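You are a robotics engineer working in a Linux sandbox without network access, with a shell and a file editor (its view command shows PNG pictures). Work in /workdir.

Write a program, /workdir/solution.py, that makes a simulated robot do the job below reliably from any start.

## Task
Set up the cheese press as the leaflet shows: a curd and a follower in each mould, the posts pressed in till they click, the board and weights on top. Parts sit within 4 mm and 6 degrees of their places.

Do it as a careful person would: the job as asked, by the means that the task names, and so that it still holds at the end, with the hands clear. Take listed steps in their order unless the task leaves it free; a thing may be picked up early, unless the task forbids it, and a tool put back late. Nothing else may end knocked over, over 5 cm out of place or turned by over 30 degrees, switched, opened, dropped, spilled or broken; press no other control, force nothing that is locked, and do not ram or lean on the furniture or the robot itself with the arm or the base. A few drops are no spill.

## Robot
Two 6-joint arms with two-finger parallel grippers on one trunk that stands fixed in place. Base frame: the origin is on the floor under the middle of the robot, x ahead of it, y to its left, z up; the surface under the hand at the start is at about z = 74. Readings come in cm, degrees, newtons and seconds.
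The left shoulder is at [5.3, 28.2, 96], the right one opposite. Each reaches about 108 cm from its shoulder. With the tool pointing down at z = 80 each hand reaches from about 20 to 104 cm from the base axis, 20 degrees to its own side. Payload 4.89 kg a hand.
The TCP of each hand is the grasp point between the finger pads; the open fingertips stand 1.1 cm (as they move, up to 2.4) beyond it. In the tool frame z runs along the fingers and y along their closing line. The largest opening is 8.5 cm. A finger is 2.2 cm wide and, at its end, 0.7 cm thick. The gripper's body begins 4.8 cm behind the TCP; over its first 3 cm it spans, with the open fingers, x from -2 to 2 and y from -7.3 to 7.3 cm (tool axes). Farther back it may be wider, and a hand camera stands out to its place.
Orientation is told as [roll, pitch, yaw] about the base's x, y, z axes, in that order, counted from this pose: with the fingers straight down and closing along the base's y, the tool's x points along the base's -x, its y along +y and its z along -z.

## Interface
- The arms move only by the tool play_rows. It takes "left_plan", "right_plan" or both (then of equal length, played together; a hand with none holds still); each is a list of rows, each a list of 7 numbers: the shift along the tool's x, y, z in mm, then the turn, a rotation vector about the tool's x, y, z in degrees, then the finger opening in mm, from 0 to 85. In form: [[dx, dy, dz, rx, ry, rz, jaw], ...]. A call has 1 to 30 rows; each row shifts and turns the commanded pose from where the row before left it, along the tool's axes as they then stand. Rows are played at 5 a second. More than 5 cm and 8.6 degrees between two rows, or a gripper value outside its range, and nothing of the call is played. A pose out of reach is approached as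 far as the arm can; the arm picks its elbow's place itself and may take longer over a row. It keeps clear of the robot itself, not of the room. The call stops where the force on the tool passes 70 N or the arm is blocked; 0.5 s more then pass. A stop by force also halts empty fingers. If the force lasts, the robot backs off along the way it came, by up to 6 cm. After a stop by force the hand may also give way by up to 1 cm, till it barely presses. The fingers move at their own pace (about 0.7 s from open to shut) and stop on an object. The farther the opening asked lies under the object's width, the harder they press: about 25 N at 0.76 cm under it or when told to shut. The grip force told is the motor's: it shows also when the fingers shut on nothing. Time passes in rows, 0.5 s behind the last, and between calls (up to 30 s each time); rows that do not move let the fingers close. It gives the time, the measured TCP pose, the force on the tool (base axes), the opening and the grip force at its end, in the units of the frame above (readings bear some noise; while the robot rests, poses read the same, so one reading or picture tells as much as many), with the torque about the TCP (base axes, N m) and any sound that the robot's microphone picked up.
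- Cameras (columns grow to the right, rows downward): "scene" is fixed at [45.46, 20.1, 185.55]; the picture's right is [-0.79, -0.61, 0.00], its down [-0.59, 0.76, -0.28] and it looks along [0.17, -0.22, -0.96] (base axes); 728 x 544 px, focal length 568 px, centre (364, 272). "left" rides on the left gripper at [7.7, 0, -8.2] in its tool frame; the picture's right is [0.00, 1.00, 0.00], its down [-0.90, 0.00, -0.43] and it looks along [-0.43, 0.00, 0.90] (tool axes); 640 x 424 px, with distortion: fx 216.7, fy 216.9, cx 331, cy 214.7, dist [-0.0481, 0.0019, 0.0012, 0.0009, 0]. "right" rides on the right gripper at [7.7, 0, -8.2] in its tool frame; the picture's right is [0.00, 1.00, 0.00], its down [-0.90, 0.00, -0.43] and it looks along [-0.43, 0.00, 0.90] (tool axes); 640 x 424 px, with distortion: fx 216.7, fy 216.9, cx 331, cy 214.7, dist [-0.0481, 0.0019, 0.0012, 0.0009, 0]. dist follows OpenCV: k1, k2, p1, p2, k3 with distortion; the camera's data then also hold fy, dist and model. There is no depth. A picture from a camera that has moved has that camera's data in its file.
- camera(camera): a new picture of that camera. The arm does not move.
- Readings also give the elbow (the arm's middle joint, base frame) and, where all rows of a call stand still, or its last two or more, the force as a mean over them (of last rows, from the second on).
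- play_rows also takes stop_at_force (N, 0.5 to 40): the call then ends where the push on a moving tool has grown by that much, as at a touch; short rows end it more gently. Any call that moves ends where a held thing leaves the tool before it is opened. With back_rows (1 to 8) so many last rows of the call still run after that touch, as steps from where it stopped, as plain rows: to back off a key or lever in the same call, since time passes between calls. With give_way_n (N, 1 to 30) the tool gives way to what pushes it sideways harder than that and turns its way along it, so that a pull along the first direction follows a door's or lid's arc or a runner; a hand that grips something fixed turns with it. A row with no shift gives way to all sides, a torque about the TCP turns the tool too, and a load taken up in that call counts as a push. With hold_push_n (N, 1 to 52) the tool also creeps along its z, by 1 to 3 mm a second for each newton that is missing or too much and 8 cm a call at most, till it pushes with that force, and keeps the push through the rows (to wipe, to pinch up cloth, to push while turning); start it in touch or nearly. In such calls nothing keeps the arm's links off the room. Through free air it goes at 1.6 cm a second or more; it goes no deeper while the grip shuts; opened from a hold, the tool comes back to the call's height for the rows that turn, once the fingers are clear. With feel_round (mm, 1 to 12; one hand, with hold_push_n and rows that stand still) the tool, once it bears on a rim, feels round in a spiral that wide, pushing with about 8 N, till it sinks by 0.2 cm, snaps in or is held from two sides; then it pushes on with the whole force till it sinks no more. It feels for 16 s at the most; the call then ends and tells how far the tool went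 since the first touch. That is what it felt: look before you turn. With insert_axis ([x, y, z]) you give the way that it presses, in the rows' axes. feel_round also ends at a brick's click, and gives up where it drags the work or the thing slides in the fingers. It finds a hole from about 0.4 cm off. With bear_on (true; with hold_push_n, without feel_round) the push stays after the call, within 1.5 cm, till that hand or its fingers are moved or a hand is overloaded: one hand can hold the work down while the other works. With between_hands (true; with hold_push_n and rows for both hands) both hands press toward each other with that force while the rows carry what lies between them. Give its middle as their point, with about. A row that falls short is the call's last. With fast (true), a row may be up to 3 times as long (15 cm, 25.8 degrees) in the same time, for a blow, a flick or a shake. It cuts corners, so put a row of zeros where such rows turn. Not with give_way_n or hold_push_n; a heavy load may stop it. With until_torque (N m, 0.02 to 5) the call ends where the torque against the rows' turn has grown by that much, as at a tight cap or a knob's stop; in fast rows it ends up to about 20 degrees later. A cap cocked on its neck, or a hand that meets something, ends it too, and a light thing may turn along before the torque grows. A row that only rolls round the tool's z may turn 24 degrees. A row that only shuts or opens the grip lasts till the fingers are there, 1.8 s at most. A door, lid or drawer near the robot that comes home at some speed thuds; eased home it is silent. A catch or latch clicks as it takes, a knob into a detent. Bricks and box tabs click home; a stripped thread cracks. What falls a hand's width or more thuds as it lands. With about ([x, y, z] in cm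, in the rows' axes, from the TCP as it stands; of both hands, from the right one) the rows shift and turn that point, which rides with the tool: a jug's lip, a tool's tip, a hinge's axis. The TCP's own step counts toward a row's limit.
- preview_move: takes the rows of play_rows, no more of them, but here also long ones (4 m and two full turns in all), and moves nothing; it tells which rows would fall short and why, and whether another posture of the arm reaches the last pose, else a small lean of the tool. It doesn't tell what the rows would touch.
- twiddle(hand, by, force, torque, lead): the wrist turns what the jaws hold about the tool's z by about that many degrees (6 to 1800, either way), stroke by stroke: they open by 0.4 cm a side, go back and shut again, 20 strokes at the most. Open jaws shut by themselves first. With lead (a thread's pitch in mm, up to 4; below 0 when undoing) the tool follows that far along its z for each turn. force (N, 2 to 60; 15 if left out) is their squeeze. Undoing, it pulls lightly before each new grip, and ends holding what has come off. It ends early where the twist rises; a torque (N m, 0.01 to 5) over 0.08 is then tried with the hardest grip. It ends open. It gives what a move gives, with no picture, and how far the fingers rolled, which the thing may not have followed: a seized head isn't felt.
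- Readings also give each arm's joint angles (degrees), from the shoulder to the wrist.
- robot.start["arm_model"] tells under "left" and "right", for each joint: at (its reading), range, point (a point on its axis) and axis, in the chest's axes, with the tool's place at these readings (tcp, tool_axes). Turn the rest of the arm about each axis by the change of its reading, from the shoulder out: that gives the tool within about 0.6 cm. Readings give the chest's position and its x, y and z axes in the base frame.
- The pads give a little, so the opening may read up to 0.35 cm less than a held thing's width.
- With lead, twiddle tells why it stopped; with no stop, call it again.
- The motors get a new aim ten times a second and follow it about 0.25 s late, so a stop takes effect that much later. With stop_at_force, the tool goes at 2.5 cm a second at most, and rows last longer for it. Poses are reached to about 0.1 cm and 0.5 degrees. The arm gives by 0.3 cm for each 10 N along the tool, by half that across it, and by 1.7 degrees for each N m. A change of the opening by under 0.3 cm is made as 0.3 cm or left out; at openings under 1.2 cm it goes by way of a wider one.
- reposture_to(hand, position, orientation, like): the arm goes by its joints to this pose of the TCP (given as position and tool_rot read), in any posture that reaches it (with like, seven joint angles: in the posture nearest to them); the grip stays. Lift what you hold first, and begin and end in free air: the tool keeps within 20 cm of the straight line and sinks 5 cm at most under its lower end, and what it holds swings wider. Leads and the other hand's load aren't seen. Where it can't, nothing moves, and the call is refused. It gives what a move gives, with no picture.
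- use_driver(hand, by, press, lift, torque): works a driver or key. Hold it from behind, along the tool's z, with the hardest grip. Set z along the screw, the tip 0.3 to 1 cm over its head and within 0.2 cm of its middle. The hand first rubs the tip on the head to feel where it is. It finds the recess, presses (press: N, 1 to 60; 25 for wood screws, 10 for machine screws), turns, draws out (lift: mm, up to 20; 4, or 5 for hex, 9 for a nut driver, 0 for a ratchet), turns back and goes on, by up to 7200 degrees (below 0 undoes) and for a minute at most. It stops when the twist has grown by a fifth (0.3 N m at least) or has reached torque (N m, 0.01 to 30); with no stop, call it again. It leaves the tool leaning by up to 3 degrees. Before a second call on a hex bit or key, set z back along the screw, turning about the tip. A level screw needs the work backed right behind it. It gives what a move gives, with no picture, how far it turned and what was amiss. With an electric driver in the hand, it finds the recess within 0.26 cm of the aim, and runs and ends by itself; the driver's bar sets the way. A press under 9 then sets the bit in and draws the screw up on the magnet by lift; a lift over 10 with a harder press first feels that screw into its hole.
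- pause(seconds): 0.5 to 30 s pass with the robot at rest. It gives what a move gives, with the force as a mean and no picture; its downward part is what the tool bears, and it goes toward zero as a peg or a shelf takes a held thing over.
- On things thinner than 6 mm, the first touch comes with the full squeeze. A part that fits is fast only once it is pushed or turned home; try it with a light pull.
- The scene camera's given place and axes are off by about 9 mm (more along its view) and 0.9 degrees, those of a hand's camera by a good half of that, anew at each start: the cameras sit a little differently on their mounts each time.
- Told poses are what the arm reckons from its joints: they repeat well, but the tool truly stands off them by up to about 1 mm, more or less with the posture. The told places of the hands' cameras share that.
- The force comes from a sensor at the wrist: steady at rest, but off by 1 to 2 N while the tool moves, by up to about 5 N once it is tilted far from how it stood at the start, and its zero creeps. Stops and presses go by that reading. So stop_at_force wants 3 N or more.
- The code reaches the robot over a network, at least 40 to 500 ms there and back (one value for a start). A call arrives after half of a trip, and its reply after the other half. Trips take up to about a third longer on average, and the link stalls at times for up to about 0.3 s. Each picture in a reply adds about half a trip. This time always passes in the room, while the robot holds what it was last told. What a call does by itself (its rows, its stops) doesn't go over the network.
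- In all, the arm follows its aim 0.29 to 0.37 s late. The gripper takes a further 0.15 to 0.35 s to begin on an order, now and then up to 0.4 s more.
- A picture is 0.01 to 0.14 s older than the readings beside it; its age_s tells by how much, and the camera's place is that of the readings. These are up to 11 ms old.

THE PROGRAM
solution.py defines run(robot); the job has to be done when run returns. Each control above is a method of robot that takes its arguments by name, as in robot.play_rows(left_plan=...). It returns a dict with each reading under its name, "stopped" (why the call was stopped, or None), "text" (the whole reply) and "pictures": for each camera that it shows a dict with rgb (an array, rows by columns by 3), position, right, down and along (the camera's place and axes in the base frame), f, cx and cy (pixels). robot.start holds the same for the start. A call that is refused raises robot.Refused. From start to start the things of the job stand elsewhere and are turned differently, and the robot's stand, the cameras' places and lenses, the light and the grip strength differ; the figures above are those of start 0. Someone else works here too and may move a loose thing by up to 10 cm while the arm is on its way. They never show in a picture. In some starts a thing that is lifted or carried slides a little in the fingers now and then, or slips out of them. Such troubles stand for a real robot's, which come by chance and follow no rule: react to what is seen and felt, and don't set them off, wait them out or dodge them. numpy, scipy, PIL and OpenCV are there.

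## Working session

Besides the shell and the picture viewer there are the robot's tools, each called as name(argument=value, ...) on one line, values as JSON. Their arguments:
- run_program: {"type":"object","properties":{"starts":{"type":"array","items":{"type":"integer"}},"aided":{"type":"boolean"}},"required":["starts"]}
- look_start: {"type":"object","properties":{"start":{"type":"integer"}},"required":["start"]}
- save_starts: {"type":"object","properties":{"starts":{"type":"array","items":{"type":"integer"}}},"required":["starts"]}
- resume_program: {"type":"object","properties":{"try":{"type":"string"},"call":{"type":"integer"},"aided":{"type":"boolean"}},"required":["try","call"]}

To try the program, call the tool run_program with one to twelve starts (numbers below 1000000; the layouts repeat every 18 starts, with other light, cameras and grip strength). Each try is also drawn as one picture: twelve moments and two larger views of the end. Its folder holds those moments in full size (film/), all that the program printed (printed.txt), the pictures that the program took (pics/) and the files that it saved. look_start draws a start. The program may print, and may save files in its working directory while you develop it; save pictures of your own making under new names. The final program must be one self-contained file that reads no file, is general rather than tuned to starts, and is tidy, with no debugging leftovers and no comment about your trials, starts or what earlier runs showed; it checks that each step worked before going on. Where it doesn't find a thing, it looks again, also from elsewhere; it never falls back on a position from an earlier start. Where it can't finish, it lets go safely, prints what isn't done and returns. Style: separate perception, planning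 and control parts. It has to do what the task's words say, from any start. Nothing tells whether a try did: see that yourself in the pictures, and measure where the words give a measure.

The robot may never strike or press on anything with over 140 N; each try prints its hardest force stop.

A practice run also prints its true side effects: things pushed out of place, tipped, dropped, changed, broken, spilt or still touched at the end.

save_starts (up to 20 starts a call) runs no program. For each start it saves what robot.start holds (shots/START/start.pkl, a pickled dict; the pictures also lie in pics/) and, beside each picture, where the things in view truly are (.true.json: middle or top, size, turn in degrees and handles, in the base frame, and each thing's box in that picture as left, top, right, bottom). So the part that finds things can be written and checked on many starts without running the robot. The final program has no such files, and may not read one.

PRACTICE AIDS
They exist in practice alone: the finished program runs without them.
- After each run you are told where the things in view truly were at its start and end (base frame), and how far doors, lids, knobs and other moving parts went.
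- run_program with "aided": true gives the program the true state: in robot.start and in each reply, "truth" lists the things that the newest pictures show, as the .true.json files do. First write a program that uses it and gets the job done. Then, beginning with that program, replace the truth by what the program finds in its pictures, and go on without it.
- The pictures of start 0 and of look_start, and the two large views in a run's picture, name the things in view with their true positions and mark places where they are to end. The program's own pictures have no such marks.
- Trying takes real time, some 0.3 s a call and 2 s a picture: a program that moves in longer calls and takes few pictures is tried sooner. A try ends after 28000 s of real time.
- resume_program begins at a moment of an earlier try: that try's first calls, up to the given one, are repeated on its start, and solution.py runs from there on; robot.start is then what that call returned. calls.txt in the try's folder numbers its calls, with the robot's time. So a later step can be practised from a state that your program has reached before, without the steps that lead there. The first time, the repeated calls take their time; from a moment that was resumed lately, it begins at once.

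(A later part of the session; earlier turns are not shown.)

```bash
cd /workdir; cat src/c_planning.py src/d_control.py
```

```text
# =============================================================================
# Planning
# =============================================================================

class Arm:
    """What one arm can reach, and where its links then are."""

    def __init__(self, start, side):
        model = start["arm_model"][side]
        chest = frame(np.array(start["chest axes"]).T, start["chest position"])
        joints, tcp = apply(chest, model["point"]), apply(chest, model["tcp"])
        across = chest[:3, :3] @ model["axis"][1]
        self.side = side
        self.shoulder = joints[0]
        self.upper = norm(np.cross(joints[3] - joints[1], across))
        self.fore = norm(np.cross(joints[4] - joints[3], across))
        self.offset = abs((joints[5] - joints[0]) @ across) * -np.sign(self.shoulder[1])
        tool_axis = (tcp - joints[6]) / norm(tcp - joints[6])
        self.knuckle = norm(np.cross(joints[5] - tcp, tool_axis))
        self.tool_length = (tcp - joints[5]) @ tool_axis
        self.home = shift(32, 1.5 * self.shoulder[1], TABLE_Z + 32) @ TOOL_DOWN

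    def bearing(self, point):
        way = point - self.shoulder
        return np.degrees(np.arctan2(way[1], way[0])
                          - np.arcsin(np.clip(self.offset / norm(way[:2]), -1, 1)))

    def _wrist(self, tool):
        hand = tool[:3, 3] - self.tool_length * tool[:3, 2]
        across = turn(z=self.bearing(hand))[:3, 1]
        knuckle = np.cross(tool[:3, 2], across)
        knuckle /= norm(knuckle) + 1e-9
        inner = hand - self.knuckle * knuckle
        return hand, inner, inner - self.offset * across, knuckle, across

    def strain(self, tool):
        """Zero for an easy pose, growing towards the arm's limits, infinite beyond them."""
        _, _, wrist, knuckle, across = self._wrist(tool)
        span = norm(wrist - self.shoulder)
        slack = self.upper + self.fore - span
        roll = np.degrees(np.arccos(np.clip(-tool[:3, 0] @ knuckle, -1, 1)))
        if slack < 0.7 or span < 22 or roll > 168 or abs(tool[:3, 2] @ across) > 0.85:
            return np.inf
        return 2 * ramp(slack, 3, 0.7) + ramp(roll, 150, 168) + roll / 400

    def undersides(self, tool):
        """Points on the lower side of the wrist and the forearm."""
        hand, inner, wrist, _, across = self._wrist(tool)
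        back = (self.shoulder - wrist) / norm(self.shoulder - wrist)
        centres = [hand, inner, (inner + wrist) / 2, wrist, wrist + 8 * back, wrist + 16 * back]
        return (np.array(centres)[:, None] + LINK_BALL).reshape(-1, 3)

    def yaw(self, tool):
        """The tool's turn about the upright, counted the way the wrist can follow."""
        bearing = self.bearing(tool[:3, 3] - self.tool_length * tool[:3, 2])
        return bearing + wrap(heading(swing(tool[:3, 2], -UP) @ tool) - bearing)


LINK_BALL = np.vstack([circle(6, -1, count=12), circle(4.2, -4.8, count=8), [[0, 0, -6]]])


def tool_pose(position, yaw, axis=-UP):
    return shift(*position) @ swing(-UP, axis / norm(axis)) @ turn(z=yaw) @ TOOL_DOWN


@lru_cache(maxsize=None)
def shape_points(shape):
    return surface_points(shape.solids, 1.5)


@lru_cache(maxsize=None)
def hand_points(width):
    """Points on the fingers, and on the rest of the hand, in the tool frame."""
    solids = gripper_solids(width)
    return surface_points(solids[:2], 0.6), surface_points(solids[2:] + [CAMERA_BODY], 1.4)


class Terrain:
    """The height of everything on the table, as maps with ever wider margins.

    doubt is how far the things may stand from where they are thought to be.
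    """
    CELL, LOW, SIZE = 0.2, np.array([10.0, -100.0]), (1000, 700)
    MARGINS = (0.2, 0.6, 1.4, 2.4)

    def __init__(self, things, doubt=0.0):
        height = np.full(self.SIZE, TABLE_Z, np.float32)
        for thing in things:
            for solid, faces in zip(thing.shape.solids, thing.shape.faces):
                cells = (apply(thing.pose, solid)[:, :2] - self.LOW) / self.CELL
                mask = cv2.fillConvexPoly(np.zeros(self.SIZE, np.uint8),
                                          cv2.convexHull((cells * 8).astype(np.int32)), 1, shift=3)
                planes = faces @ inverse(thing.pose)
                planes = planes[planes[:, 2] > 0.2]
                spots = np.c_[columns, rows] * self.CELL + self.LOW
                top = (-(spots @ planes[:, :2].T + planes[:, 3]) / planes[:, 2]).min(axis=1)
                height[rows, columns] = np.maximum(height[rows, columns], top)
        height = cv2.dilate(height, np.ones((2 * round(doubt / self.CELL) + 1,) * 2))
        sizes = [2 * round(margin / self.CELL) + 1 for margin in self.MARGINS]
        self.maps = [cv2.dilate(height, cv2.getStructuringElement(cv2.MORPH_ELLIPSE, (n, n)))
                     for n in sizes]

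    def overlap(self, points, margin):
        """How far points must rise to be clear of everything, with the margin of that rank."""
        cells = np.rint((points[:, :2] - self.LOW) / self.CELL).astype(int)
        cells = np.clip(cells, 0, np.array(self.SIZE[::-1]) - 1)
        return (self.maps[margin][cells[:, 1], cells[:, 0]] - points[:, 2]).max()


def pose_cost(arm, terrain, tool, width):
    """How awkward it is to come down to this pose from above; infinite if it can't be done."""
    cost = arm.strain(tool) + arm.strain(shift(z=4) @ tool)
    if cost == np.inf or tool[2, 2] > -0.45 or terrain.overlap(arm.undersides(tool), 3) > -1:
        return np.inf
    fingers, body = (apply(tool, points) for points in hand_points(width))
    for margin, penalty in enumerate((np.inf, 3.0, 1.0)):
        if (terrain.overlap(fingers, margin) > -0.1
                or terrain.overlap(body, margin + 1) > -0.3 * (margin + 1)):
            return cost + penalty
    return cost


HEADROOM = 2.5
LOWEST_FLIGHT = TABLE_Z + 7.5       # clears any loose part, wherever it may have been moved


def lift_needed(arm, terrain, tool, points):
    """How far a pose must be raised to move about freely with these points of the tool frame."""
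    points = np.vstack([apply(tool, points), arm.undersides(tool)])
    return max(0.0, terrain.overlap(points, 3) + HEADROOM, LOWEST_FLIGHT - points[:, 2].min())


def plan_path(arm, terrain, start, goal, width, load=None):
    """Up from one pose and across to above another, over all that stands between.

    load is a Thing with its pose in the tool frame. Gives two lists of poses, or None.
    """
    points = [*hand_points(width), hand_points(0.0)[0]]
    if load is not None:
        points.append(apply(load.pose, shape_points(load.shape)))
    points = np.vstack(points)
    way, yaws = goal[:3, 3] - start[:3, 3], (arm.yaw(start), arm.yaw(goal))
    aside = np.cross(UP, way) / (norm(way[:2]) + 1e-9)
    for bend in (0, 6, -6, 12, -12, 20, -20):
        count = 3 + int(max(norm(way) + 2 * abs(bend), abs(yaws[1] - yaws[0]) / 4,
                            20 * norm(goal[:3, 2] - start[:3, 2])) / 1.5)
        shares = np.linspace(0, 1, count)
        poses = [tool_pose(start[:3, 3] + s * way + bend * np.sin(np.pi * s) * aside,
                           yaws[0] + s * (yaws[1] - yaws[0]),
                           start[:3, 2] + s * (goal[:3, 2] - start[:3, 2])) for s in shares]
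        lifts = [lift_needed(arm, terrain, pose, points) for pose in poses]
        poses = [shift(z=lift) @ pose for lift, pose in zip(arch(shares, lifts), poses)]
        if all(arm.strain(pose) < np.inf for pose in poses[0 if lifts[0] else 1:]):
            return [[start, poses[0]], poses]
    return None


def arch(xs, ys):
    """The lowest curve without dips that passes over all the points."""
    kept = []
    for point in zip(xs, ys):
        while len(kept) > 1 and np.interp(kept[-1][0], *zip(kept[-2], point)) >= kept[-1][1]:
            kept.pop()
        kept.append(point)
    return np.interp(xs, *zip(*kept))


@dataclass(frozen=True)
class Grip:
    """A way to hold a part. The fingertips end at the point, in the part's frame."""
    point: tuple
    width: float
    approach: float         # the opening on the way to the part
    release: float          # the opening to let go with
    squeeze: float = 0.0    # the opening asked for while holding
    spins: tuple = tuple(range(0, 360, 15))
    cost: float = 0.0

    def tool(self, spin, pitch):
        """The tool's pose in the part's frame, leaning by pitch about the closing line."""
        corner = 1.1 * (np.cos(np.radians(pitch)) + abs(np.sin(np.radians(pitch))))
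        return (shift(*self.point) @ shift(z=corner) @ turn(z=spin) @ turn(y=pitch) @ TOOL_DOWN
                @ shift(z=1.1 - fingertip(self.width)))


GRIPS = {
    PAN: [Grip((0, PAN_WALL_Y, 0.8), 0.28, 1.6, 1.3, spins=(0, 180)),
          Grip((0, -6.5, 0.25), 2.8, 5.0, 3.8, spins=(90, 270), cost=3)],
    MOULD: [Grip((0, 0, 4.2), 6.0, 7.8, 6.9, squeeze=5.4)],
    CURD: [Grip((0, 0, 2.1), 4.9, 7.5, 5.8, squeeze=4.5)],
    FOLLOWER: [Grip((0, 0, 2.8), 2.6, 5.5, 3.8)],
    POST: [Grip((0, 0, 12.8), 1.6, 3.4, 3.0), Grip((0, 0, 9.5), 1.6, 3.4, 3.0, cost=1),
           Grip((0, 0, 6.0), 1.6, 3.4, 3.0, cost=1)],
    BOARD: [Grip((0, 0, BOARD_TOP + 0.3), 1.3, 3.2, 2.6)],
    WEIGHT: [Grip((0, 0, 0.6), 5.5, 7.5, 6.5)],
}
PITCHES = (0, 10, 20, 30, 38, 45, 53, 60, 75, 90, 105, 120, 135, 150)


@dataclass
class Transfer:
    """How one arm takes a thing and brings it to a goal."""
    cost: float
    arm: Arm
    thing: Thing
    grip: Grip
    pick: np.ndarray
    place: np.ndarray

    @property
    def load(self):
        return Thing(self.thing.shape, inverse(self.pick) @ self.thing.pose)


def with_level_side(thing):
    """A round thing's pose, spun about its axis so that its y axis is level."""
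    if thing.shape.period or tilt(thing.pose) < 1:
        return thing.pose
    return thing.pose @ turn(z=np.degrees(np.arctan2(thing.pose[2, 1], thing.pose[2, 0])))


def raised_clear(terrain, tool, width, most):
    """The pose, lifted by at most so much to get the fingertips off what is under them."""
    lift = terrain.overlap(apply(tool, hand_points(width)[0]), 0) + 0.2
    return shift(z=np.clip(lift, 0, most)) @ tool


def holds(arm, terrain, thing, grip, pitch, opening, leeway=0.0):
    """The cost, spin and tool pose of each way to hold the thing with this grip and pitch.

    leeway is how far the fingers may stay above their place where something is in their way.
    """
    lying, pose = 30 < tilt(thing.pose) < 150, with_level_side(thing)
    for spin in grip.spins:
        local = grip.tool(spin, pitch)
        tool = pose @ local
        if abs(tool[2, 1]) > (0.1 if lying and not thing.shape.period else 0.6):
            continue
        tool = raised_clear(terrain, tool, grip.width, 1.0 if lying else leeway)
        cost = (pose_cost(arm, terrain, tool, opening) + 3 * abs(tool[2, 1])
                + 4 * sum(abs(miss @ tool[:3, 1]) > 0.6 for miss in thing.misses))
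        if cost < np.inf and thing.shape.distance(
                apply(local, hand_points(grip.width)[1])).min() > 0.05:
            yield cost, spin, tool


def plan_transfer(tools, thing, goal, terrain):
    """The easiest way to bring a thing to a goal in one go, or None.

    tools gives the present pose of each arm that may do it.
    """
    shape, best = thing.shape, None
    for lean in PITCHES:
        lean_cost = lean / 12 if tilt(thing.pose) < 30 else 0.0
        if lean > 65 + tilt(goal) or (best is not None and best.cost < lean_cost):
            break
        options = []
        for arm, grip, pitch in product(tools, GRIPS[shape], {lean, -lean}):
            picks = list(holds(arm, terrain, thing, grip, pitch, grip.approach))
            places = picks and list(holds(arm, terrain, Thing(shape, goal), grip, pitch,
                                          grip.release, leeway=5.0 * (shape is CURD)))
            yaw, yaws = arm.yaw(tools[arm]), [arm.yaw(tool) for _, _, tool in places]
            for pick_cost, pick_spin, pick in picks:
                pick_yaw = arm.yaw(pick)
                for (place_cost, spin, place), place_yaw in zip(places, yaws):
                    if not shape.period or (spin - pick_spin) % shape.period == 0:
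                        turning = (abs(pick_yaw - yaw) + abs(place_yaw - pick_yaw)) / 300
                        leaning = lean_cost or 6 * (1 + max(pick[2, 2], place[2, 2]))
                        cost = leaning + grip.cost + pick_cost + place_cost + turning
                        options.append(Transfer(cost, arm, thing, grip, pick, place))
        for option in sorted(options, key=lambda option: option.cost)[:6]:
            if best is not None and best.cost < option.cost:
                break
            if plan_path(option.arm, terrain, option.pick, option.place, option.grip.width,
                         option.load):
                best = option
                break
    return best


def plan_relay(tools, thing, goal, terrain, spots):
    """The best of the spots at which to set a thing down and take it anew, or None."""
    options = []
    for spot in sorted(spots, key=lambda spot: norm(spot[:2, 3] - (55, 0)))[:60]:
        onward = plan_transfer(tools, Thing(thing.shape, spot), goal, terrain)
        first = onward and plan_transfer(tools, thing, spot, terrain)
        if first:
            options.append((first.cost + onward.cost, spot))
        if len(options) == 8:
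            break
    return min(options, key=lambda option: option[0])[1] if options else None


def plan_press(tools, post, others):
    """The arm and the pose with which shut fingertips rest on top of a post, or None."""
    terrain, top = Terrain(others), apply(post.pose, POST.height * UP)
    options = []
    for arm, spin, lean, sign in product(tools, range(0, 360, 15), PITCHES, (1, -1)):
        corner = 1.0 * sign * (lean > 0)
        tool = (shift(*top) @ turn(z=spin) @ turn(y=sign * lean) @ TOOL_DOWN
                @ shift(corner, 0, -fingertip(0)))
        cost = (pose_cost(arm, terrain, shift(z=0.5) @ tool, 0.0) + lean / 8
                + abs(arm.yaw(tool) - arm.yaw(tools[arm])) / 300
                + norm(tool[:3, 3] - tools[arm][:3, 3]) / 100)
        options.append((cost, arm, tool))
    cost, arm, tool = min(options, key=lambda option: option[0])
    return (arm, tool) if cost < np.inf else None


def plan_look(arm, terrain, target, height, yaw=0.0, lean=0.0):
    """A pose from which the hand's camera sees the target from about that height above it.

    yaw is counted from the arm's bearing, and the tool leans outwards by lean.
    """
    bearing = arm.bearing(target)
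    outward, ahead = turn(z=bearing)[:3, 0], turn(z=bearing + yaw)[:3, 0]
    attitude = tool_pose((0, 0, 0), bearing + yaw, np.tan(np.radians(lean)) * outward - UP)
    for back in range(0, 40, 2):
        eye = target + height * (UP - 0.1 * ahead) - (back + height * lean / 80) * outward
        tool = shift(*(eye - apply(attitude, CAMERA_EYE))) @ attitude
        tool = shift(z=lift_needed(arm, terrain, tool, np.vstack(hand_points(8.5)))) @ tool
        if arm.strain(tool) < 1.8:
            return tool
    return None


# =============================================================================
# Control
# =============================================================================

class Trouble(Exception):
    """A step did not go as planned."""


def between(start, end, share):
    position = start[:3, 3] + share * (end[:3, 3] - start[:3, 3])
    return frame((start @ turn(*share * rotation_vector(inverse(start) @ end)))[:3, :3], position)


def paced(poses, pace):
    """Poses along a path, one for each row, that start and end gently."""
    steps = [inverse(a) @ b for a, b in zip(poses, poses[1:])]
    run = np.cumsum([0] + [max(norm(step[:3, 3]) / pace, norm(rotation_vector(step)) / 7.5, 1e-6)
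                           for step in steps])
    count = 1 if run[-1] < 0.3 else int(np.ceil(run[-1] + 2))
    speeds = np.minimum(np.minimum(np.arange(count), np.arange(count)[::-1]) + 0.5, 2)
    marks = np.interp(np.cumsum(speeds) / speeds.sum() * run[-1], run, np.arange(len(poses)))
    indices = np.minimum(marks.astype(int), len(steps) - 1)
    return [between(poses[i], poses[i + 1], mark - i) for i, mark in zip(indices, marks)]


class Camera:
    def __init__(self, robot, name):
        self.robot, self.name, self.mount = robot, name, np.eye(4)
        self.first = View(robot.start["pictures"][name], self.mount)

    def look(self):
        picture = self.robot.camera(camera=self.name)["pictures"][self.name]
        return View(picture, self.mount, self.first.green)


class Hand:
    """Moves one arm and keeps its latest readings."""

    def __init__(self, robot, side):
        self.robot, self.side = robot, side
        self.arm = Arm(robot.start, side)
        self.camera = Camera(robot, side)
        self.load = None        # what it holds, with the pose in the tool frame
        self.clicked = False
        self.opening = self._grasped_width = min(robot.start[f"{side}_gripper_width"], 8.5)
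        self._read(robot.start)
        self._camera_to_tool = inverse(self.camera.first.told) @ self.pose

    def _read(self, reply):
        axes = Rotation.from_euler("xyz", reply[f"{self.side}_tool_rot"], degrees=True).as_matrix()
        self.pose = frame(axes, reply[f"{self.side}_position"]) @ TOOL_DOWN
        self.width = reply[f"{self.side}_gripper_width"]
        self.squeeze = reply[f"{self.side}_grasp_force"]
        self.clicked |= any(word in str(reply.get("heard", "")) for word in ("snap", "click"))
        slack = self.squeeze < 0.4 and self.width < self.opening + 0.1
        if slack or self.width < max(self._grasped_width - 0.8, 0.12):
            self.load = None

    @property
    def gripping(self):
        return self.squeeze > 0.6 and self.width > 0.14

    def _play(self, poses, **options):
        """Plays one row for each pose; gives the reason why that was stopped, or None."""
        steps = [inverse(a) @ b for a, b in zip([self.pose] + poses, poses)]
        rows = [[*map(float, 10 * step[:3, 3]), *map(float, rotation_vector(step)),
                 10.0 * self.opening] for step in steps]
        for first in range(0, len(rows), 30):
            plan = {f"{self.side}_plan": rows[first:first + 30]}
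            try:
                reply = self.robot.play_rows(**plan, **options)
            except self.robot.Refused as refusal:
                raise Trouble(f"a move was refused: {refusal}") from refusal
            self._read(reply)
            if reply["stopped"]:
                return reply["stopped"]
        return None

    def follow(self, legs, pace=4.5):
        poses = [pose for leg in legs if not np.allclose(leg[0], leg[-1], atol=0.002)
                 for pose in paced(leg, pace)]
        stopped = self._play(poses + poses[-1:])
        if stopped:
            raise Trouble(f"a move was {stopped}")

    def move_to(self, pose, pace=2.0):
        self.follow([[self.pose, pose]], pace)

    def rise(self, height, pace=2.0):
        self.move_to(shift(z=height) @ self.pose, pace)

    def adjust(self, pose, point):
        """Brings a point of the tool frame to its place at that pose; tells if it was close.

        A slight turn is left out, since the arm turns less exactly than it shifts.
        """
        error = apply(pose, point) - apply(self.pose, point)
        slight = norm(rotation_vector(inverse(self.pose) @ pose)) < 0.45
        self.move_to(shift(*error) @ self.pose if slight else pose)
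        return slight and norm(error[:2]) < 0.2

    def feel_down(self, height, force, step=0.3):
        """Sinks slowly to a height; tells whether something stopped the tool on the way."""
        depth = max(self.pose[2, 3] - height, 0.0)
        depths = np.linspace(0, depth, 2 + int(depth / step))[1:]
        stopped = self._play([shift(z=-d) @ self.pose for d in depths], stop_at_force=force)
        if stopped and "force" not in stopped:
            raise Trouble(f"a move was {stopped}")
        return bool(stopped)

    def sink_to(self, height):
        """Lowers the tool till it bears, letting guides lead it; tells if that is at the height."""
        for _ in range(5):
            before = self.pose[2, 3]
            self.feel_down(height - 0.3, 6)
            if self.pose[2, 3] < height + 0.3 or self.pose[2, 3] > before - 0.06:
                break
        return self.pose[2, 3] < height + 0.3

    def rub(self, radius):
        """Goes once round a small circle while bearing down lightly."""
        ring = [shift(*point) @ self.pose for point in circle(radius, 0, count=16)]
        self._play([self.pose] + ring + ring[:2] + [self.pose],
                   hold_push_n=5, insert_axis=[*map(float, -self.pose[2, :3])])

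    def press(self, force):
        """From a touch, pushes straight down with this force by loading the arm's spring."""
        touch, axis = self.pose, self.pose[:3, 2]
        give = -0.015 * force * (UP + axis[2] * axis)
        ramp_up = [shift(*share * give) @ touch for share in np.linspace(0, 1, 9)]
        self._play(ramp_up + ramp_up[-1:] * 2 + ramp_up[::-2])

    def open_to(self, opening):
        self.opening, self.load = float(opening), None
        if self._play([self.pose] * 2):
            self._play([self.pose] * 3)

    def grasp(self, thing, grip):
        """Shuts the fingers on a thing; tells whether they have it."""
        self.open_to(grip.squeeze)
        if self.gripping and grip.width - 0.8 < self.width < grip.width + 0.35:
            self.load = Thing(thing.shape, inverse(self.pose) @ thing.pose)
            self._grasped_width = self.width
        return self.load is not None

    def look(self):
        view = self.camera.look()
        view.tool = self.pose = view.told @ self._camera_to_tool
        view.gripper = [Thing(gripper_shape(round(self.width, 1)), view.tool)]
        return view
```

```bash
cd /workdir; ls runs | tail -12; cat lg; cat dev/z_debug.py; grep -n "Trouble\|DROP\|Stopped\|Not done" runs/017_start16/printed.txt | cut -c1-150 | head -40
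```

```text
013_start5
013_start7
013_start8
014_start8
015_start8
016_start8
017_start0
017_start11
017_start12
017_start13
017_start16
017_start17
#!/bin/bash
# lg RUN from to [grep -v pattern]
sed 's/  */ /g; s/\[ /[/g; s/ \]/]/g; s/stopped in row \([0-9]*\) ([a-z]* hand): the force on the tool changed.*asked[^h]*/force/; s/\/follow//; s/, /,/g' /workdir/runs/$1/log.txt | awk -F'[][]' -v a=$2 -v b=$3 '$2>=a && $2<=b' | grep -v "fit < locate\|${4:-XXXX}" | cut -c1-${W:-170}


# ---------------------------------------------------------------- development only
import pickle as _pk, traceback as _tb, sys as _sys, time as _time
np.set_printoptions(precision=2, suppress=True, linewidth=200)
_SH={'cheese press base':BASE,'drip pan':PAN,'cheese mould':MOULD,'curd round':CURD,'follower':FOLLOWER,'pressing board':BOARD,'iron weight':WEIGHT,'press post':POST}
_DUE=[];_DROPS={};_REC=[];_LOG=[];_TRUTH=[[]]
def _log(*a):
    _LOG.append(f'[{len(_REC)-1}] '+' '.join(str(x) for x in a))
class _Robot:
    def __init__(s,r):
        s.r=r;s.start=r.start;s.Refused=r.Refused;s.keep('start',{},r.start)
    def keep(s,name,k,rep):
        d=dict(rep);d['pictures']={c:{a:b for a,b in p.items() if a!='rgb'} for c,p in rep.get('pictures',{}).items()}
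        _REC.append((name,k,d))
        if name=='camera':_TRUTH[0]=rep.get('truth') or []
    def __getattr__(s,name):
        def f(**k):
            fr=[f.name for f in _tb.extract_stack()[-6:]]
            if name=='play_rows' and _DUE and fr[-5:-2]==['put','travel','follow']:
                key=[x for x in k if x.endswith('_plan')][0];rows=k[key];n=int(_DUE.pop()*len(rows));w=_REC[-1][2][key[:-5]+'_gripper_width']
                k={key:(rows[:n]+[r[:6]+[min(85,10*w+12)] for r in (rows+[[0]*7]*3)[n:n+3]])[:30]};rep=s.r.play_rows(**k);s.keep(name,k,rep)
                k={key:[[0]*6+[min(85,10*w+12)]]*3};rep=s.r.play_rows(**k);s.keep(name,k,rep)
                k={key:[[0]*6+[rows[0][6]]]*3};rep=s.r.play_rows(**k);rep['stopped']=f'TEST DROP row {n}/{len(rows)}'
            else: rep=getattr(s.r,name)(**k)
            s.keep(name,k,rep)
            if name=='play_rows':
                side='left' if 'left_plan' in k else 'right';rows=k[side+'_plan']
                who=[fr.name for fr in _tb.extract_stack()[-6:-2]]
                _log('   ',side[0],'/'.join(who[-3:]),len(rows),'t',rep['t'],rep[side+'_position'],rep[side+'_tool_rot'],'F',rep[side+'_contact_force'],'w',rep[side+'_gripper_width'],rep[side+'_grasp_force'],'STOP '+rep['stopped'][:110] if rep['stopped'] else '',*[l for l in rep['text'].split('\n') if 'heard' in l])
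            return rep
        return f
def _err(t,pose=None):
    if t is None: return 'None'
    pose=t.pose if pose is None else pose
    c=apply(pose,t.shape.middle+([0,-2.3,0] if t.shape is PAN else [0,0,.3] if t.shape is BASE else 0))
    s=f'{t.shape.name} m{t.match:.2f} at {c} h{heading(pose):.1f} t{tilt(pose):.1f}'
    T=[x for x in _TRUTH[0] if _SH.get(x['name']) is t.shape]
    if T:
        x=min(T,key=lambda x:norm(c-x['centre']));s+=f" ERR {c-x['centre']} tilt {x['tilt']}"+(f" dyaw {wrap(heading(pose)-x['yaw'],360 if t.shape is not BOARD else 180):.1f}" if t.shape.period else '')
    return s
def _wrap(name,show):
    old=globals()[name]
    def new(*a,**k):
        r=old(*a,**k);caller=_sys._getframe(1).f_code.co_name
        m=show(caller,r,*a)
        if m:_log(name,'<',caller,m)
        return r
    globals()[name]=new
_wrap('fit',lambda c,r,*a:None if c in('search','fitted','<genexpr>','<listcomp>','locate','is_gone','best_fit','locate_held','find_stray') else _err(r))
_wrap('best_fit',lambda c,r,*a:None if c=='locate' else _err(r))
_wrap('locate',lambda c,r,*a:_err(r))
_wrap('locate_held',lambda c,r,v,l,*a:_err(r,v.tool@r.pose)+f' shift {r.pose[:3,3]-l.pose[:3,3]} rot {rotation_vector(r.pose@inverse(l.pose))}')
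_wrap('search',lambda c,r,v,sh,*a:sh.name+': '+' | '.join(_err(t) for t in r[:4] if t.match>.2))
_wrap('fit_mount',lambda c,r,*a:f'{r[0][:3,3]} {rotation_vector(r[0])} agree {np.array(r[2])} '+' | '.join(_err(t) for t in r[1][:2]))
_wrap('plan_transfer',lambda c,r,*a:None if c in('<genexpr>','<listcomp>','plan_relay') else r and f'{r.arm.side} cost {r.cost:.1f} lean {180-tilt(r.pick):.0f} {180-tilt(r.place):.0f} yaw {r.arm.yaw(r.pick):.0f} {r.arm.yaw(r.place):.0f} grip {r.grip.width}')
_wrap('looks_empty',lambda c,r,*a:str(r))
_put=Job.put
def put(self,plan,seat):
    q=_DROPS.get(seat.shape.name)
    if q and seat.support is not None:
        f=q.pop(0)
        if f is not None:_DUE.append(f)
    return _put(self,plan,seat)
Job.put=put
_wrap('find_stray',lambda c,r,*a:_err(r))
_wrap('right_way_round',lambda c,r,*a:_err(r))
_wrap('plan_relay',lambda c,r,*a:'None' if r is None else f'{r[:3,3]} t{tilt(r):.0f}')
def _schedule(start):
    g=np.random.default_rng(int(abs(start['left_position'][0]*1e4+start['left_position'][1]*100))+_SALT)
    names=list(_ALWAYS)+list(g.choice(_POOL,_EXTRA,replace=False)) if _EXTRA else _ALWAYS
    for n in names:
        c=[v for k,v in STOCK.items() if k.name==n][0];_DROPS[str(n)]=_DROPS.get(n,[])+[None]*int(g.integers(c if list(names).count(n)==1 else 2))+[round(float(g.uniform(.1,.85)),2)]
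    if _DROPS:_print(_DROPS)
_run=run;_print=print
def print(*a):
    _log('PRINT',*a);_print(f'[{len(_REC)-1}]',*[str(x)[:84] if str(x).startswith('Trouble') else x for x in a])
def run(robot,save=True):
    _schedule(robot.start);r=_Robot(robot);t0=_time.process_time()
    try:_run(r)
    except Exception:
        print(_tb.format_exc()[-700:])
        if save:
            for c in('scene','left','right'):r.camera(camera=c)
    _print('calls',len(_REC),'pics',sum(x[0]=='camera' for x in _REC),'cpu',round(_time.process_time()-t0),'snaps',sum('snap' in x[2].get('text','') for x in _REC))
    if save:
        open('log.txt','w').write('\n'.join(_LOG)+'\n');_pk.dump(_REC,open('rec.pkl','wb'))
2:[81] Trouble: a move was TEST DROP row 10/19.
3:[181] Trouble: the curd has shifted in the fingers.
4:[230] Trouble: the curd has shifted in the fingers.
5:[282] Trouble: the curd has shifted in the fingers.
6:[332] Trouble: the curd has shifted in the fingers.
7:[398] Trouble: the follower is not where it was seen.
8:[432] Trouble: a move was TEST DROP row 3/16.
9:[588] Trouble: the follower does not go into its place.
10:[716] Trouble: the follower does not go into its place.
11:[844] Trouble: the follower does not go into its place.
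12:[974] Trouble: the follower does not go into its place.
13:[1102] Trouble: the follower does not go into its place.
14:[1224] Trouble: the follower does not go into its place.
15:[1350] Trouble: the follower does not go into its place.
16:[1476] Trouble: the follower does not go into its place.
17:[1600] Trouble: the follower does not go into its place.
18:[1600] Stopped: a step failed too often.
19:[1602] Not done: follower, post, post, post, post, board, weight, weight, weight.
```

```bash
cd /workdir; ./lq 017_start16 81 232 "survey\|study" | cut -c1-170 | head -120
```

```text
[81] r put/travel 3 [70.42,-9.85,91.14] [-0.2,0.1,49.5] F [-0.2,0.0,0.2] w 5.4 0.0 STOP TEST DROP row 10/19
[81] PRINT Trouble: a move was TEST DROP row 10/19.
[82] r rise/move_to 6 [70.43,-9.83,96.14] [-0.2,0.1,49.5] F [0.3,0.0,-0.2] w 5.4 0.1 
[102] fit < best_of mould m0.89 at [67.28 -12.67 77.96] t86.5 ERR [-0.02 -0.07 -0.04] tilt 93
[102] fit < best_of mould m0.96 at [67.28 -12.67 77.96] t93.5 ERR [-0.02 -0.07 -0.04] tilt 93
[102] fit < best_of mould m0.55 at [66.76 -12.65 77.94] t110.4 ERR [-0.54 -0.05 -0.06] tilt 93
[102] fit < best_of mould m0.32 at [67.18 -12.65 77.8] t59.4 ERR [-0.12 -0.05 -0.2] tilt 93
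[102] fit < best_of mould m0.36 at [67.71 -12.26 77.26] t87.8 ERR [0.41 0.34 -0.74] tilt 93
[102] fit < best_of mould m0.63 at [67.21 -12.83 78.13] t88.5 ERR [-0.09 -0.23 0.13] tilt 93
[102] fit < best_of mould m0.40 at [66.68 -12.65 78.05] t114.3 ERR [-0.62 -0.05 0.05] tilt 93
[102] fit < best_of mould m0.31 at [67.54 -12.89 76.8] t84.3 ERR [0.24 -0.29 -1.2] tilt 93
[102] fit < best_of mould m0.23 at [66.55 -12.16 78.52] t131.8 ERR [-0.75 0.44 0.52] tilt 93
[102] fit < best_of mould m0.17 at [66.62 -13.23 77.2] t87.4 ERR [-0.68 -0.63 -0.8] tilt 93
[102] fit < best_of mould m0.27 at [66.79 -12.8 77.54] t48.2 ERR [-0.51 -0.2 -0.46] tilt 93
[102] fit < best_of mould m0.23 at [66.98 -12.98 76.61] t87.6 ERR [-0.32 -0.38 -1.39] tilt 93
[102] fit < best_of mould m0.11 at [68.91 -10.15 78.72] t0.4 ERR [1.61 2.45 0.72] tilt 93
[102] fit < best_of mould m0.26 at [67.85 -11.41 78.42] t2.7 ERR [0.55 1.19 0.42] tilt 93
[102] fit < best_of mould m0.16 at [67.49 -12.73 77.76] t1.7 ERR [0.19 -0.13 -0.24] tilt 93
[102] right_way_round < find_stray mould m0.94 at [67.26 -12.67 77.97] t93.6 ERR [-0.04 -0.07 -0.03] tilt 93
[102] find_stray < add_stray mould m0.94 at [67.26 -12.67 77.97] t93.6 ERR [-0.04 -0.07 -0.03] tilt 93
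[109] choose right cost 5.2 lean 26 60 yaw -2 118 grip 6.0
[110] r pick/travel/open_to 2 [72.22,-16.16,86.68] [0.1,0.2,-35.5] F [-0.6,0.7,0.6] w 7.8 0.1 
[111] r pick/travel 9 [70.08,-12.73,86.31] [0.0,26.5,-2.0] F [-0.2,0.4,0.6] w 7.8 0.1 
[112] observe mould m0.99 at [67.27 -12.67 77.99] t86.5 ERR [-0.03 -0.07 -0.01] tilt 93
[112] pick right cost 5.1 lean 26 60 yaw -2 118 grip 6.0
[113] r pick/travel 3 [70.05,-12.82,86.4] [0.0,26.5,-2.1] F [-0.3,0.6,1.0] w 7.8 0.1 
[114] r fill/pick/feel_down 16 [70.04,-12.8,78.86] [-0.1,26.5,-2.1] F [-0.2,0.7,0.6] w 7.8 0.1 
[115] observe mould m0.94 at [67.24 -12.67 77.99] t86.5 ERR [-0.06 -0.07 -0.01] tilt 93
[116] r adjust/move_to 2 [70.08,-12.73,78.77] [-0.1,26.5,-2.1] F [-0.2,0.7,0.9] w 7.8 0.0 
[117] r pick/grasp/open_to 2 [70.07,-12.74,78.79] [-0.1,26.5,-2.1] F [-0.2,0.6,1.0] w 5.88 19.2 
[118] r rise/move_to 7 [70.1,-12.73,80.82] [0.0,26.5,-2.1] F [-0.2,0.6,0.3] w 5.88 19.0 
[119] r put/travel 26 [75.02,-0.08,92.71] [0.4,-59.9,117.7] F [-0.3,1.7,0.6] w 5.88 19.4 
[120] held mould m0.91 at [74.72 0.5 89.84] t0.2 ERR [-0.08 0.1 0.04] tilt 179 shift [-0.01 -0.04 0.01] rot [-0.12 0.03 0.]
[121] r adjust/move_to 2 [75.11,0.11,92.67] [0.4,-59.8,117.7] F [0.4,1.5,0.8] w 5.88 19.0 
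[122] r insert/line_up/feel_down 14 [75.09,0.09,85.7] [0.5,-59.8,117.7] F [-0.2,1.8,0.7] w 5.88 19.0 
[123] held mould m0.92 at [74.79 0.7 82.88] t0.4 ERR [-0.01 0.1 -0.02] tilt 179 shift [0.01 -0.01 -0.02] rot [-0.03 0.22 0.]
[124] r adjust/move_to 2 [75.08,0.1,85.76] [0.4,-59.8,117.7] F [0.1,1.7,0.7] w 5.88 19.3 
[125] r insert/sink_to/feel_down 9 [75.08,0.1,83.61] [0.4,-59.9,117.7] F [0.5,1.8,2.0] w 5.88 18.9 STOP
[126] r put/put/open_to 2 [75.08,0.1,83.61] [0.4,-59.9,117.7] F [0.2,1.7,1.3] w 6.93 0.1 
[127] r check/travel 5 [75.08,0.1,88.67] [0.4,-59.9,117.7] F [0.2,1.9,1.0] w 6.93 0.1 
[128] inspect mould m0.82 at [74.81 0.66 80.7] t0.0 ERR [0.01 0.06 0.] tilt 180
[128] choose left cost 0.1 lean 0 0 yaw -15 -17 grip 4.9
[128] choose right cost 0.5 lean 0 0 yaw 28 28 grip 4.9
[130] l pick/travel/open_to 2 [31.93,62.71,105.82] [-0.1,-0.4,0.4] F [-0.6,-0.4,0.0] w 7.53 0.0 
[131] l pick/travel 18 [60.13,7.28,83.81] [0.0,0.3,-14.4] F [0.0,-0.4,-0.2] w 7.53 0.0 
[132] observe curd m1.00 at [60.18 7.33 76.] t0.0 ERR [-0.02 0.03 0.] tilt 0
[132] pick left cost 0.0 lean 0 0 yaw -14 -17 grip 4.9
[133] l pick/travel 3 [60.21,7.41,83.99] [0.0,0.2,-14.4] F [-0.3,-0.5,-0.3] w 7.53 0.1 
[134] l fill/pick/feel_down 12 [60.21,7.39,78.2] [-0.1,-0.2,-14.4] F [0.0,-0.4,0.1] w 7.53 0.0 
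[135] observe curd m1.00 at [60.2 7.3 76.] t0.0 ERR [0. -0. 0.] tilt 0
[136] l adjust/move_to 2 [60.21,7.39,78.21] [-0.1,-0.3,-14.4] F [0.2,-0.2,0.2] w 7.53 0.1 
[137] l pick/grasp/open_to 2 [60.21,7.38,78.25] [-0.1,-0.3,-14.4] F [-0.6,-0.1,2.2] w 3.99 13.5 STOP stopped in row 2 (left hand): the held thing left the to
[138] l pick/grasp/open_to 3 [60.2,7.38,78.24] [-0.1,-0.3,-14.4] F [-0.1,-0.2,-0.3] w 4.56 1.2 
[139] l rise/move_to 7 [60.18,7.4,80.17] [-0.1,-0.3,-14.4] F [-0.2,-0.1,-1.7] w 4.56 1.0 
[140] l put/travel 13 [75.09,8.49,90.79] [-0.3,-0.4,-16.8] F [-0.3,-0.3,-0.9] w 4.56 1.3 
[141] held curd m0.89 at [75.05 8.44 88.58] t0.1 ERR [-0.05 -0.06 0.08] tilt 0 shift [0.02 0.08 -0.01] rot [-0.08 0.06 -0.]
[142] l adjust/move_to 2 [75.12,8.35,90.76] [-0.2,-0.4,-16.8] F [-0.2,-0.1,-0.8] w 4.56 2.0 
[143] l insert/line_up/feel_down 5 [75.1,8.36,88.68] [-0.3,-0.4,-16.8] F [0.1,-0.3,-0.3] w 4.56 1.5 
[144] held curd m0.90 at [75.08 8.33 86.48] t0.0 ERR [-0.02 0.03 -0.02] tilt 0 shift [0. 0.02 -0.] rot [-0.06 0.05 0.]
[145] l adjust/move_to 2 [75.1,8.36,88.7] [-0.3,-0.4,-16.8] F [0.0,-0.4,-0.6] w 4.56 1.2 
[146] l put/insert/feel_down 8 [75.1,8.29,86.36] [-0.3,-0.5,-16.8] F [0.0,-0.4,-0.7] w 4.56 1.5 
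[147] l put/put/open_to 2 [75.1,8.29,86.37] [-0.3,-0.5,-16.8] F [-0.4,0.0,0.0] w 5.85 0.0 
[148] l check/travel 4 [75.12,8.29,88.91] [-0.3,-0.4,-16.8] F [0.1,-0.3,-0.7] w 5.85 0.1 
[149] looks_empty < inspect False
[149] choose right cost 0.1 lean 0 0 yaw -2 16 grip 4.9
[151] r pick/travel/open_to 2 [32.25,-63.15,105.91] [0.1,0.2,0.2] F [-0.5,0.3,0.4] w 7.53 0.0 
[152] r pick/travel 17 [81.28,-32.13,83.88] [-0.2,0.0,-1.9] F [-0.1,0.2,0.0] w 7.53 0.1 
[153] observe curd m1.00 at [81.28 -32.08 76.] t0.0 ERR [-0.02 0.02 -0.] tilt 0
[153] pick right cost 0.1 lean 0 0 yaw -2 16 grip 4.9
[154] r pick/travel 3 [81.28,-32.12,83.98] [0.0,0.4,-1.4] F [0.1,0.1,0.7] w 7.53 0.0 
[155] r fill/pick/feel_down 12 [81.31,-32.1,78.17] [0.0,0.4,-1.4] F [-0.1,0.6,0.6] w 7.53 0.0 
[156] observe curd m0.99 at [81.32 -32.09 76.] t0.0 ERR [0.02 0.01 0.] tilt 0
[157] r adjust/move_to 2 [81.31,-32.12,78.28] [0.0,0.4,-1.4] F [-0.4,0.2,0.6] w 7.53 0.0 
[158] r pick/grasp/open_to 2 [81.32,-32.11,78.31] [0.5,0.2,-1.4] F [0.2,0.8,1.7] w 4.59 1.4 
[159] r rise/move_to 7 [81.27,-32.12,80.25] [0.5,0.2,-1.4] F [-0.2,0.5,-0.8] w 4.59 1.4 
[160] r put/travel 19 [74.82,0.68,90.48] [0.1,0.1,15.8] F [0.1,0.5,-0.3] w 4.59 1.5 
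[161] held curd m0.74 at [74.87 0.62 88.18] t0.4 ERR [0.07 0.02 -0.02] tilt 0 shift [-0.05 -0.06 -0.01] rot [0.03 0.02 -0.]
[162] r adjust/move_to 2 [74.83,0.66,90.49] [0.1,0.1,15.8] F [0.1,0.3,-0.5] w 4.59 1.5 
[163] r insert/line_up/feel_down 4 [74.75,0.69,88.89] [0.1,0.1,15.8] F [0.1,0.6,-0.1] w 4.59 1.2 
[164] held curd m0.87 at [74.77 0.66 86.59] t0.4 ERR [0.07 -0.04 -0.01] tilt 0 shift [0.02 -0. -0.01] rot [-0.06 0.06 -0.]
[165] r adjust/move_to 2 [74.71,0.61,88.86] [0.1,0.1,15.8] F [-0.1,0.2,0.0] w 4.59 1.2 
[166] r put/insert/feel_down 9 [74.75,0.64,88.13] [0.1,0.1,15.8] F [0.0,0.3,-0.8] w 4.56 1.7 STOP
[167] r rise/move_to 4 [74.73,0.64,88.96] [0.1,0.1,15.8] F [0.2,0.4,-0.1] w 4.59 1.5 
[168] held curd m0.58 at [74.8 0.6 86.64] t0.3 ERR [0.1 -0. -0.26] tilt 0 shift [-0.04 0.01 -0.] rot [-0.12 -0.07 -0.]
[169] r adjust/move_to 2 [74.69,0.54,88.92] [0.1,0.1,15.8] F [0.1,0.7,-0.2] w 4.59 1.2 
[170] r put/insert/feel_down 9 [74.73,0.55,87.88] [0.1,0.1,15.8] F [0.2,0.6,-0.4] w 4.56 2.1 STOP
[171] r rise/move_to 4 [74.67,0.54,88.98] [0.1,0.1,15.8] F [-0.2,0.4,-0.5] w 4.59 1.3 
[172] held curd m0.38 at [74.69 0.49 86.67] t0.4 ERR [0.09 -0.01 -0.53] tilt 0 shift [0.05 -0.01 -0.] rot [0.07 -0.04 -0.]
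[173] r rise/move_to 7 [74.68,0.56,90.95] [0.1,0.1,15.8] F [-0.2,0.4,-0.5] w 4.59 1.3 
[174] r put/travel 15 [81.36,-32.11,85.73] [0.5,0.0,-1.2] F [-0.2,0.7,-0.6] w 4.59 1.4 
[175] held curd m0.40 at [81.4 -32.13 83.43] t0.3 ERR [-0. -0.03 -0.57] tilt 0 shift [0.02 0.01 0.] rot [-0.1 -0.03 -0.]
[176] r adjust/move_to 2 [81.31,-32.06,85.71] [0.5,0.0,-1.2] F [-0.2,0.5,-0.4] w 4.59 0.8 
[177] r insert/line_up/feel_down 14 [81.21,-31.99,78.87] [0.5,0.0,-1.2] F [-0.3,0.5,-0.4] w 4.59 1.5 
[178] held curd m0.41 at [81.24 -32.03 76.58] t0.4 ERR [0.04 -0.03 -0.52] tilt 0 shift [-0. -0. -0.] rot [-0.04 -0.07 -0.]
[179] r adjust/move_to 2 [81.29,-32.05,78.87] [0.5,0.0,-1.2] F [0.0,0.4,-0.6] w 4.59 1.3 
[180] r put/insert/feel_down 2 [81.34,-32.06,78.27] [0.5,0.0,-1.2] F [-0.2,0.4,0.1] w 4.59 1.7 
[181] r put/put/open_to 2 [81.35,-32.06,78.27] [0.8,0.5,-1.2] F [-0.4,0.5,0.6] w 5.76 0.2 
[181] PRINT Trouble: the curd has shifted in the fingers.
[182] r rise/move_to 6 [81.32,-32.05,83.29] [0.8,0.5,-1.2] F [-0.1,-0.1,0.2] w 5.76 0.0 
[203] choose right cost 0.1 lean 0 0 yaw -3 16 grip 4.9
[205] r pick/travel/open_to 2 [32.25,-63.16,105.99] [0.1,0.0,0.4] F [-0.4,0.3,0.5] w 7.53 0.0 
[206] r pick/travel 17 [81.29,-32.24,83.81] [0.1,0.2,-3.3] F [-0.1,0.5,0.4] w 7.53 0.1 
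[207] observe curd m1.00 at [81.16 -32.05 76.] t0.0 ERR [-0.04 -0.05 0.] tilt 0
[207] pick right cost 0.1 lean 0 0 yaw -1 16 grip 4.9
[208] r pick/travel 5 [81.13,-32.11,83.96] [-0.1,-0.2,-0.8] F [-0.2,0.4,0.2] w 7.53 0.0 
[209] r fill/pick/feel_down 12 [81.15,-32.09,78.24] [-0.1,-0.2,-0.8] F [-0.3,0.3,0.7] w 7.53 0.0 
[210] observe curd m1.00 at [81.2 -32.04 76.] t0.0 ERR [0. -0.04 0.] tilt 0
[211] r adjust/move_to 2 [81.3,-32.07,78.23] [-0.1,-0.2,-0.8] F [-0.2,0.3,0.2] w 7.53 0.0 
[212] r pick/grasp/open_to 2 [81.27,-32.08,78.16] [-0.1,-0.2,-0.8] F [0.2,0.4,0.3] w 4.89 0.0 STOP stopped in row 2 (right hand): the held thing left the too
[213] r pick/grasp/open_to 3 [81.28,-32.07,78.22] [-0.1,-0.2,-0.8] F [0.0,0.6,1.9] w 4.59 1.9 
[214] r rise/move_to 7 [81.28,-32.07,80.16] [-0.1,-0.2,-0.8] F [0.1,0.4,-1.0] w 4.56 2.0 
[215] r put/travel 19 [74.8,0.56,90.65] [0.0,-0.1,15.9] F [0.1,0.3,0.0] w 4.56 1.2 
[216] held curd m0.75 at [74.73 0.53 88.43] t0.1 ERR [0.03 0.03 0.03] tilt 0 shift [-0.02 -0.09 -0.01] rot [0.06 0.07 -0.]
[217] r adjust/move_to 2 [74.77,0.69,90.63] [0.0,-0.2,15.9] F [-0.3,0.2,-0.4] w 4.56 1.8 
[218] r insert/line_up/feel_down 4 [74.78,0.71,88.76] [0.0,-0.1,15.9] F [0.0,0.6,-0.3] w 4.56 1.5 
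[219] held curd m0.91 at [74.71 0.61 86.51] t0.2 ERR [0.01 0.01 0.01] tilt 0 shift [0.02 -0. -0.01] rot [-0.11 0.06 0.]
[220] r adjust/move_to 2 [74.82,0.55,88.73] [0.0,-0.2,15.9] F [-0.1,0.4,-0.4] w 4.56 1.0 
[221] r put/insert/feel_down 8 [74.88,0.6,88.11] [0.0,-0.2,15.9] F [0.0,0.6,-0.5] w 4.56 1.1 STOP
[222] r rise/move_to 4 [74.85,0.6,88.67] [0.0,-0.2,15.9] F [0.2,0.2,-0.5] w 4.56 1.4 
[223] held curd m0.65 at [74.82 0.51 86.72] t0.2 ERR [0.12 0.01 -0.18] tilt 0 shift [-0.02 0.01 -0.29] rot [0.04 0. 0.]
```

```bash
cd /workdir; cat dev/t18.py; cat dev/P.py; cat dev/t14.py; ls runs/017_start16
```

```text
exec(open('dev/P.py').read())
# t18 name radius ncol run:idx ...
ims=[];name,r,n=sys.argv[1],int(sys.argv[2]),int(sys.argv[3]);C={}
for a in sys.argv[4:]:
    run,i=a.split(':');i=int(i)
    if run not in C:C[run]=load_run(run),mounts(run)
    rec,M=C[run]
    v=get_view(rec,i,M[rec[i][1]['camera']]);tt=[t for t in v.truth if t['name'] in SH];T=[tthing(t) for t in tt]
    t=min([t for t in T if name in t.shape.name],key=lambda t:norm(t.middle-v.tool[:3,3]))
    ims.append(overlay(v,[t],T,scale=900/n/r,hull=False,crop=[*v.project(t.middle),r]))
sheet(ims,n)
import sys,glob,pickle,time,json
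sys.path[:0]=['.']
exec(''.join(open(f).read() for f in sorted(glob.glob('/workdir/src/[a-y]_*.py'))))
from PIL import Image
np.set_printoptions(precision=2,suppress=True,linewidth=200)
SH={'cheese press base':BASE,'drip pan':PAN,'cheese mould':MOULD,'curd round':CURD,'follower':FOLLOWER,'pressing board':BOARD,'iron weight':WEIGHT,'press post':POST}
def tthing(t):
    sh=SH[t['name']];T=shift(*t['centre'])@turn(z=t['yaw'])@shift(z=-t['size'][2]/2)
    return Thing(sh,T@shift(0,2.3,0) if sh is PAN else T)
def overlay(view,things,others=(),scale=2,crop=None,hull=True):
    im=cv2.resize(np.clip(view.rgb,0,255).astype('u1'),None,fx=scale,fy=scale,interpolation=cv2.INTER_CUBIC)
    P=lambda p:tuple(int(round(x)) for x in np.clip((p+.5)*scale-.5,-9999,9999))
    for t in things:
        pts,n,w,top=model_edges(view,t.shape,t.pose);W=apply(t.pose,pts);w=w*view.sees(W,without(t,others));px=view.project(W)
        off,st=find_edges(view,t.shape,px,n,top,2)
        for p,a,o,s in zip(px,w,off,st):
            if a>0: cv2.circle(im,P(p),1 if scale>2 else 0,(0,255,0) if s>.3 and abs(o)<1 else (255,0,0),-1)
    for g in view.gripper if hull else []:
        for s in g.shape.solids:
            s=np.vstack([s[i]*(1-f)+s[j]*f for i in range(0,len(s),max(1,len(s)//20)) for j in range(0,i,max(1,len(s)//20)) for f in np.linspace(0,1,9)])
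            px=view.project(apply(g.pose,s));px=px[view.holds(px,-80)]
            if len(px)>2:cv2.polylines(im,[cv2.convexHull((px*scale).astype('i4'))],True,(255,0,255))
    if crop is not None:
        c=P(np.array(crop[:2]));r=int(crop[2]*scale);im=cv2.warpAffine(im,np.float32([[1,0,r-c[0]],[0,1,r-c[1]]]),(2*r,2*r))
    return im
def sheet(ims,n,out='/workdir/pics/a.png'):
    ims=list(ims)
    while len(ims)%n:ims.append(ims[0]*0)
    Image.fromarray(np.vstack([np.hstack(ims[i:i+n]) for i in range(0,len(ims),n)])).save(out)
def load_run(d):
    d=d if '/' in d else glob.glob(f'/workdir/runs/{d}')[0]
    rec=pickle.load(open(d+'/rec.pkl','rb'));files=sorted(glob.glob(d+'/pics/*.png'),key=lambda f:int(f.split('/')[-1].split('_')[0]))
    class Pic(dict):
        def __missing__(s,k): return np.array(Image.open(s['file']).convert('RGB'))
    js=[(f,json.load(open(f[:-3]+'json'))) for f in files]
    for name,k,rep in rec:
        for c,p in list(rep['pictures'].items()):
            m=[i for i,(f,j) in enumerate(js) if f.endswith(c+'.png') and np.allclose(j['position'],p['position'],atol=.011)]
            if m: rep['pictures'][c]=Pic(p,file=js.pop(m[0])[0])
    return rec
def rpose(rep,side): return frame(Rotation.from_euler('xyz',rep[side+'_tool_rot'],degrees=True).as_matrix(),rep[side+'_position'])@TOOL_DOWN
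def get_view(rec,i,mount=np.eye(4)):
    c=rec[i][1]['camera'];st=rec[0][2];first=View(st['pictures'][c],np.eye(4));v=View(rec[i][2]['pictures'][c],mount,first.green);v.side=c;v.truth=rec[i][2].get('truth')
    if c!='scene':
        v.tool=v.told@inverse(first.told)@rpose(st,c);w=[r[2][c+'_gripper_width'] for r in rec[:i] if c+'_gripper_width' in r[2]][-1];v.gripper=[Thing(gripper_shape(round(w,1)),v.tool)]
    return v
import re
def mounts(run):
    L=[l for l in open(f'/workdir/runs/{run}/log.txt') if 'fit_mount <' in l];rec=pickle.load(open(f'/workdir/runs/{run}/rec.pkl','rb'));M={'scene':np.eye(4)}
    for l in L:
        g=re.findall(r'\[([^\]]*)\]',l);side=rec[int(g[0])][1]['camera'] if len(g[3].split())>1 else 'scene'
        M[side]=small_move([*map(float,g[1].split()),*map(float,g[2].split())])
    return M
def rectify(v,pose,z,half,res):
    xs,ys=np.arange(-half[0],half[0],res),np.arange(half[1],-half[1],-res)
    im=sample(v.rgb,v.project(apply(pose,np.stack(np.meshgrid(xs,ys,[z]),-1)[:,:,0]))).astype('u1')
    return im,lambda x,y:(int(round((x+half[0])/res)),int(round((half[1]-y)/res)))
def stray_case(run,a,b,name,where=None):
    rec=load_run(run);M=mounts(run);cams=[i for i,r in enumerate(rec) if r[0]=='camera' and a<=i<=b]
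    views=[get_view(rec,i,M[rec[i][1]['camera']]) for i in cams];tt=[]
    for w in views:
        for t in w.truth:
            if t['name'] in SH and not any(t['name']==u['name'] and norm(np.subtract(t['centre'],u['centre']))<1 for u in tt):tt.append(t)
    first=[i for i,r in enumerate(rec) if r[0]=='camera'][0]
    bench=Bench(get_view(rec,first,M['scene']));fix=[t for t in bench.things if t.shape in(RACK,LEAFLET)]
    t=max([t for t in tt if name in t['name']],key=lambda t:t['tilt'] if where is None else -norm(np.subtract(t['centre'][:2],where)))
    return views,bench.table,fix+[tthing(u) for u in tt if u is not t],t
exec(open('dev/P.py').read())
# slide estimation: true pose known, pretend that it was thought 0 / 1.1 higher
import collections
R=collections.defaultdict(list);ims=[]
for run in sys.argv[1:]:
    rec=load_run(run);M=mounts(run)
    for l in open(f'runs/{run}/log.txt'):
        if 'locate_held <' not in l:continue
        i=int(l[1:l.index(']')]);v=get_view(rec,i,M[rec[i][1]['camera']]);name=re.search(r'aim (.*?) m\d',l)[1]
        tt=[t for t in v.truth if t['name'] in SH];T=[tthing(t) for t in tt]
        c=[k for k,t in enumerate(T) if t.shape.name==name and norm(t.middle-v.tool[:3,3])<10]
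        if not c:continue
        k=min(c,key=lambda k:norm((T[k].middle-v.tool[:3,3])[:2]));t=T.pop(k)
        if tt[k]['tilt']>8:continue
        pads=shift(z=fingertip([r[2][v.side+'_gripper_width'] for r in rec[:i] if v.side+'_gripper_width' in r[2]][-1])-.9)
        for d in(0,1.1):
            f=locate_held(v,Thing(t.shape,inverse(v.tool)@shift(z=d)@t.pose),pads,T);e=(v.tool@f.pose-t.pose)[:3,3]
            R[name,d].append((norm(e[:2]),abs(e[2]),f.match))
            if abs(e[2])>.3:
                print(run,i,name,d,e,'%.2f'%f.match);ims.append(overlay(v,[t],T,scale=2.4,crop=[330,255,80],hull=False))
for k,x in R.items():x=np.array(x);print(k,len(x),'xy %.2f %.2f z %.2f %.2f m %.2f %.2f'%(x[:,0].mean(),x[:,0].max(),x[:,1].mean(),x[:,1].max(),x[:,2].mean(),x[:,2].min()))
if ims:sheet(ims[:8],4)
calls.txt
film
film.png
log.txt
pics
printed.txt
rec.pkl
solution.py
```

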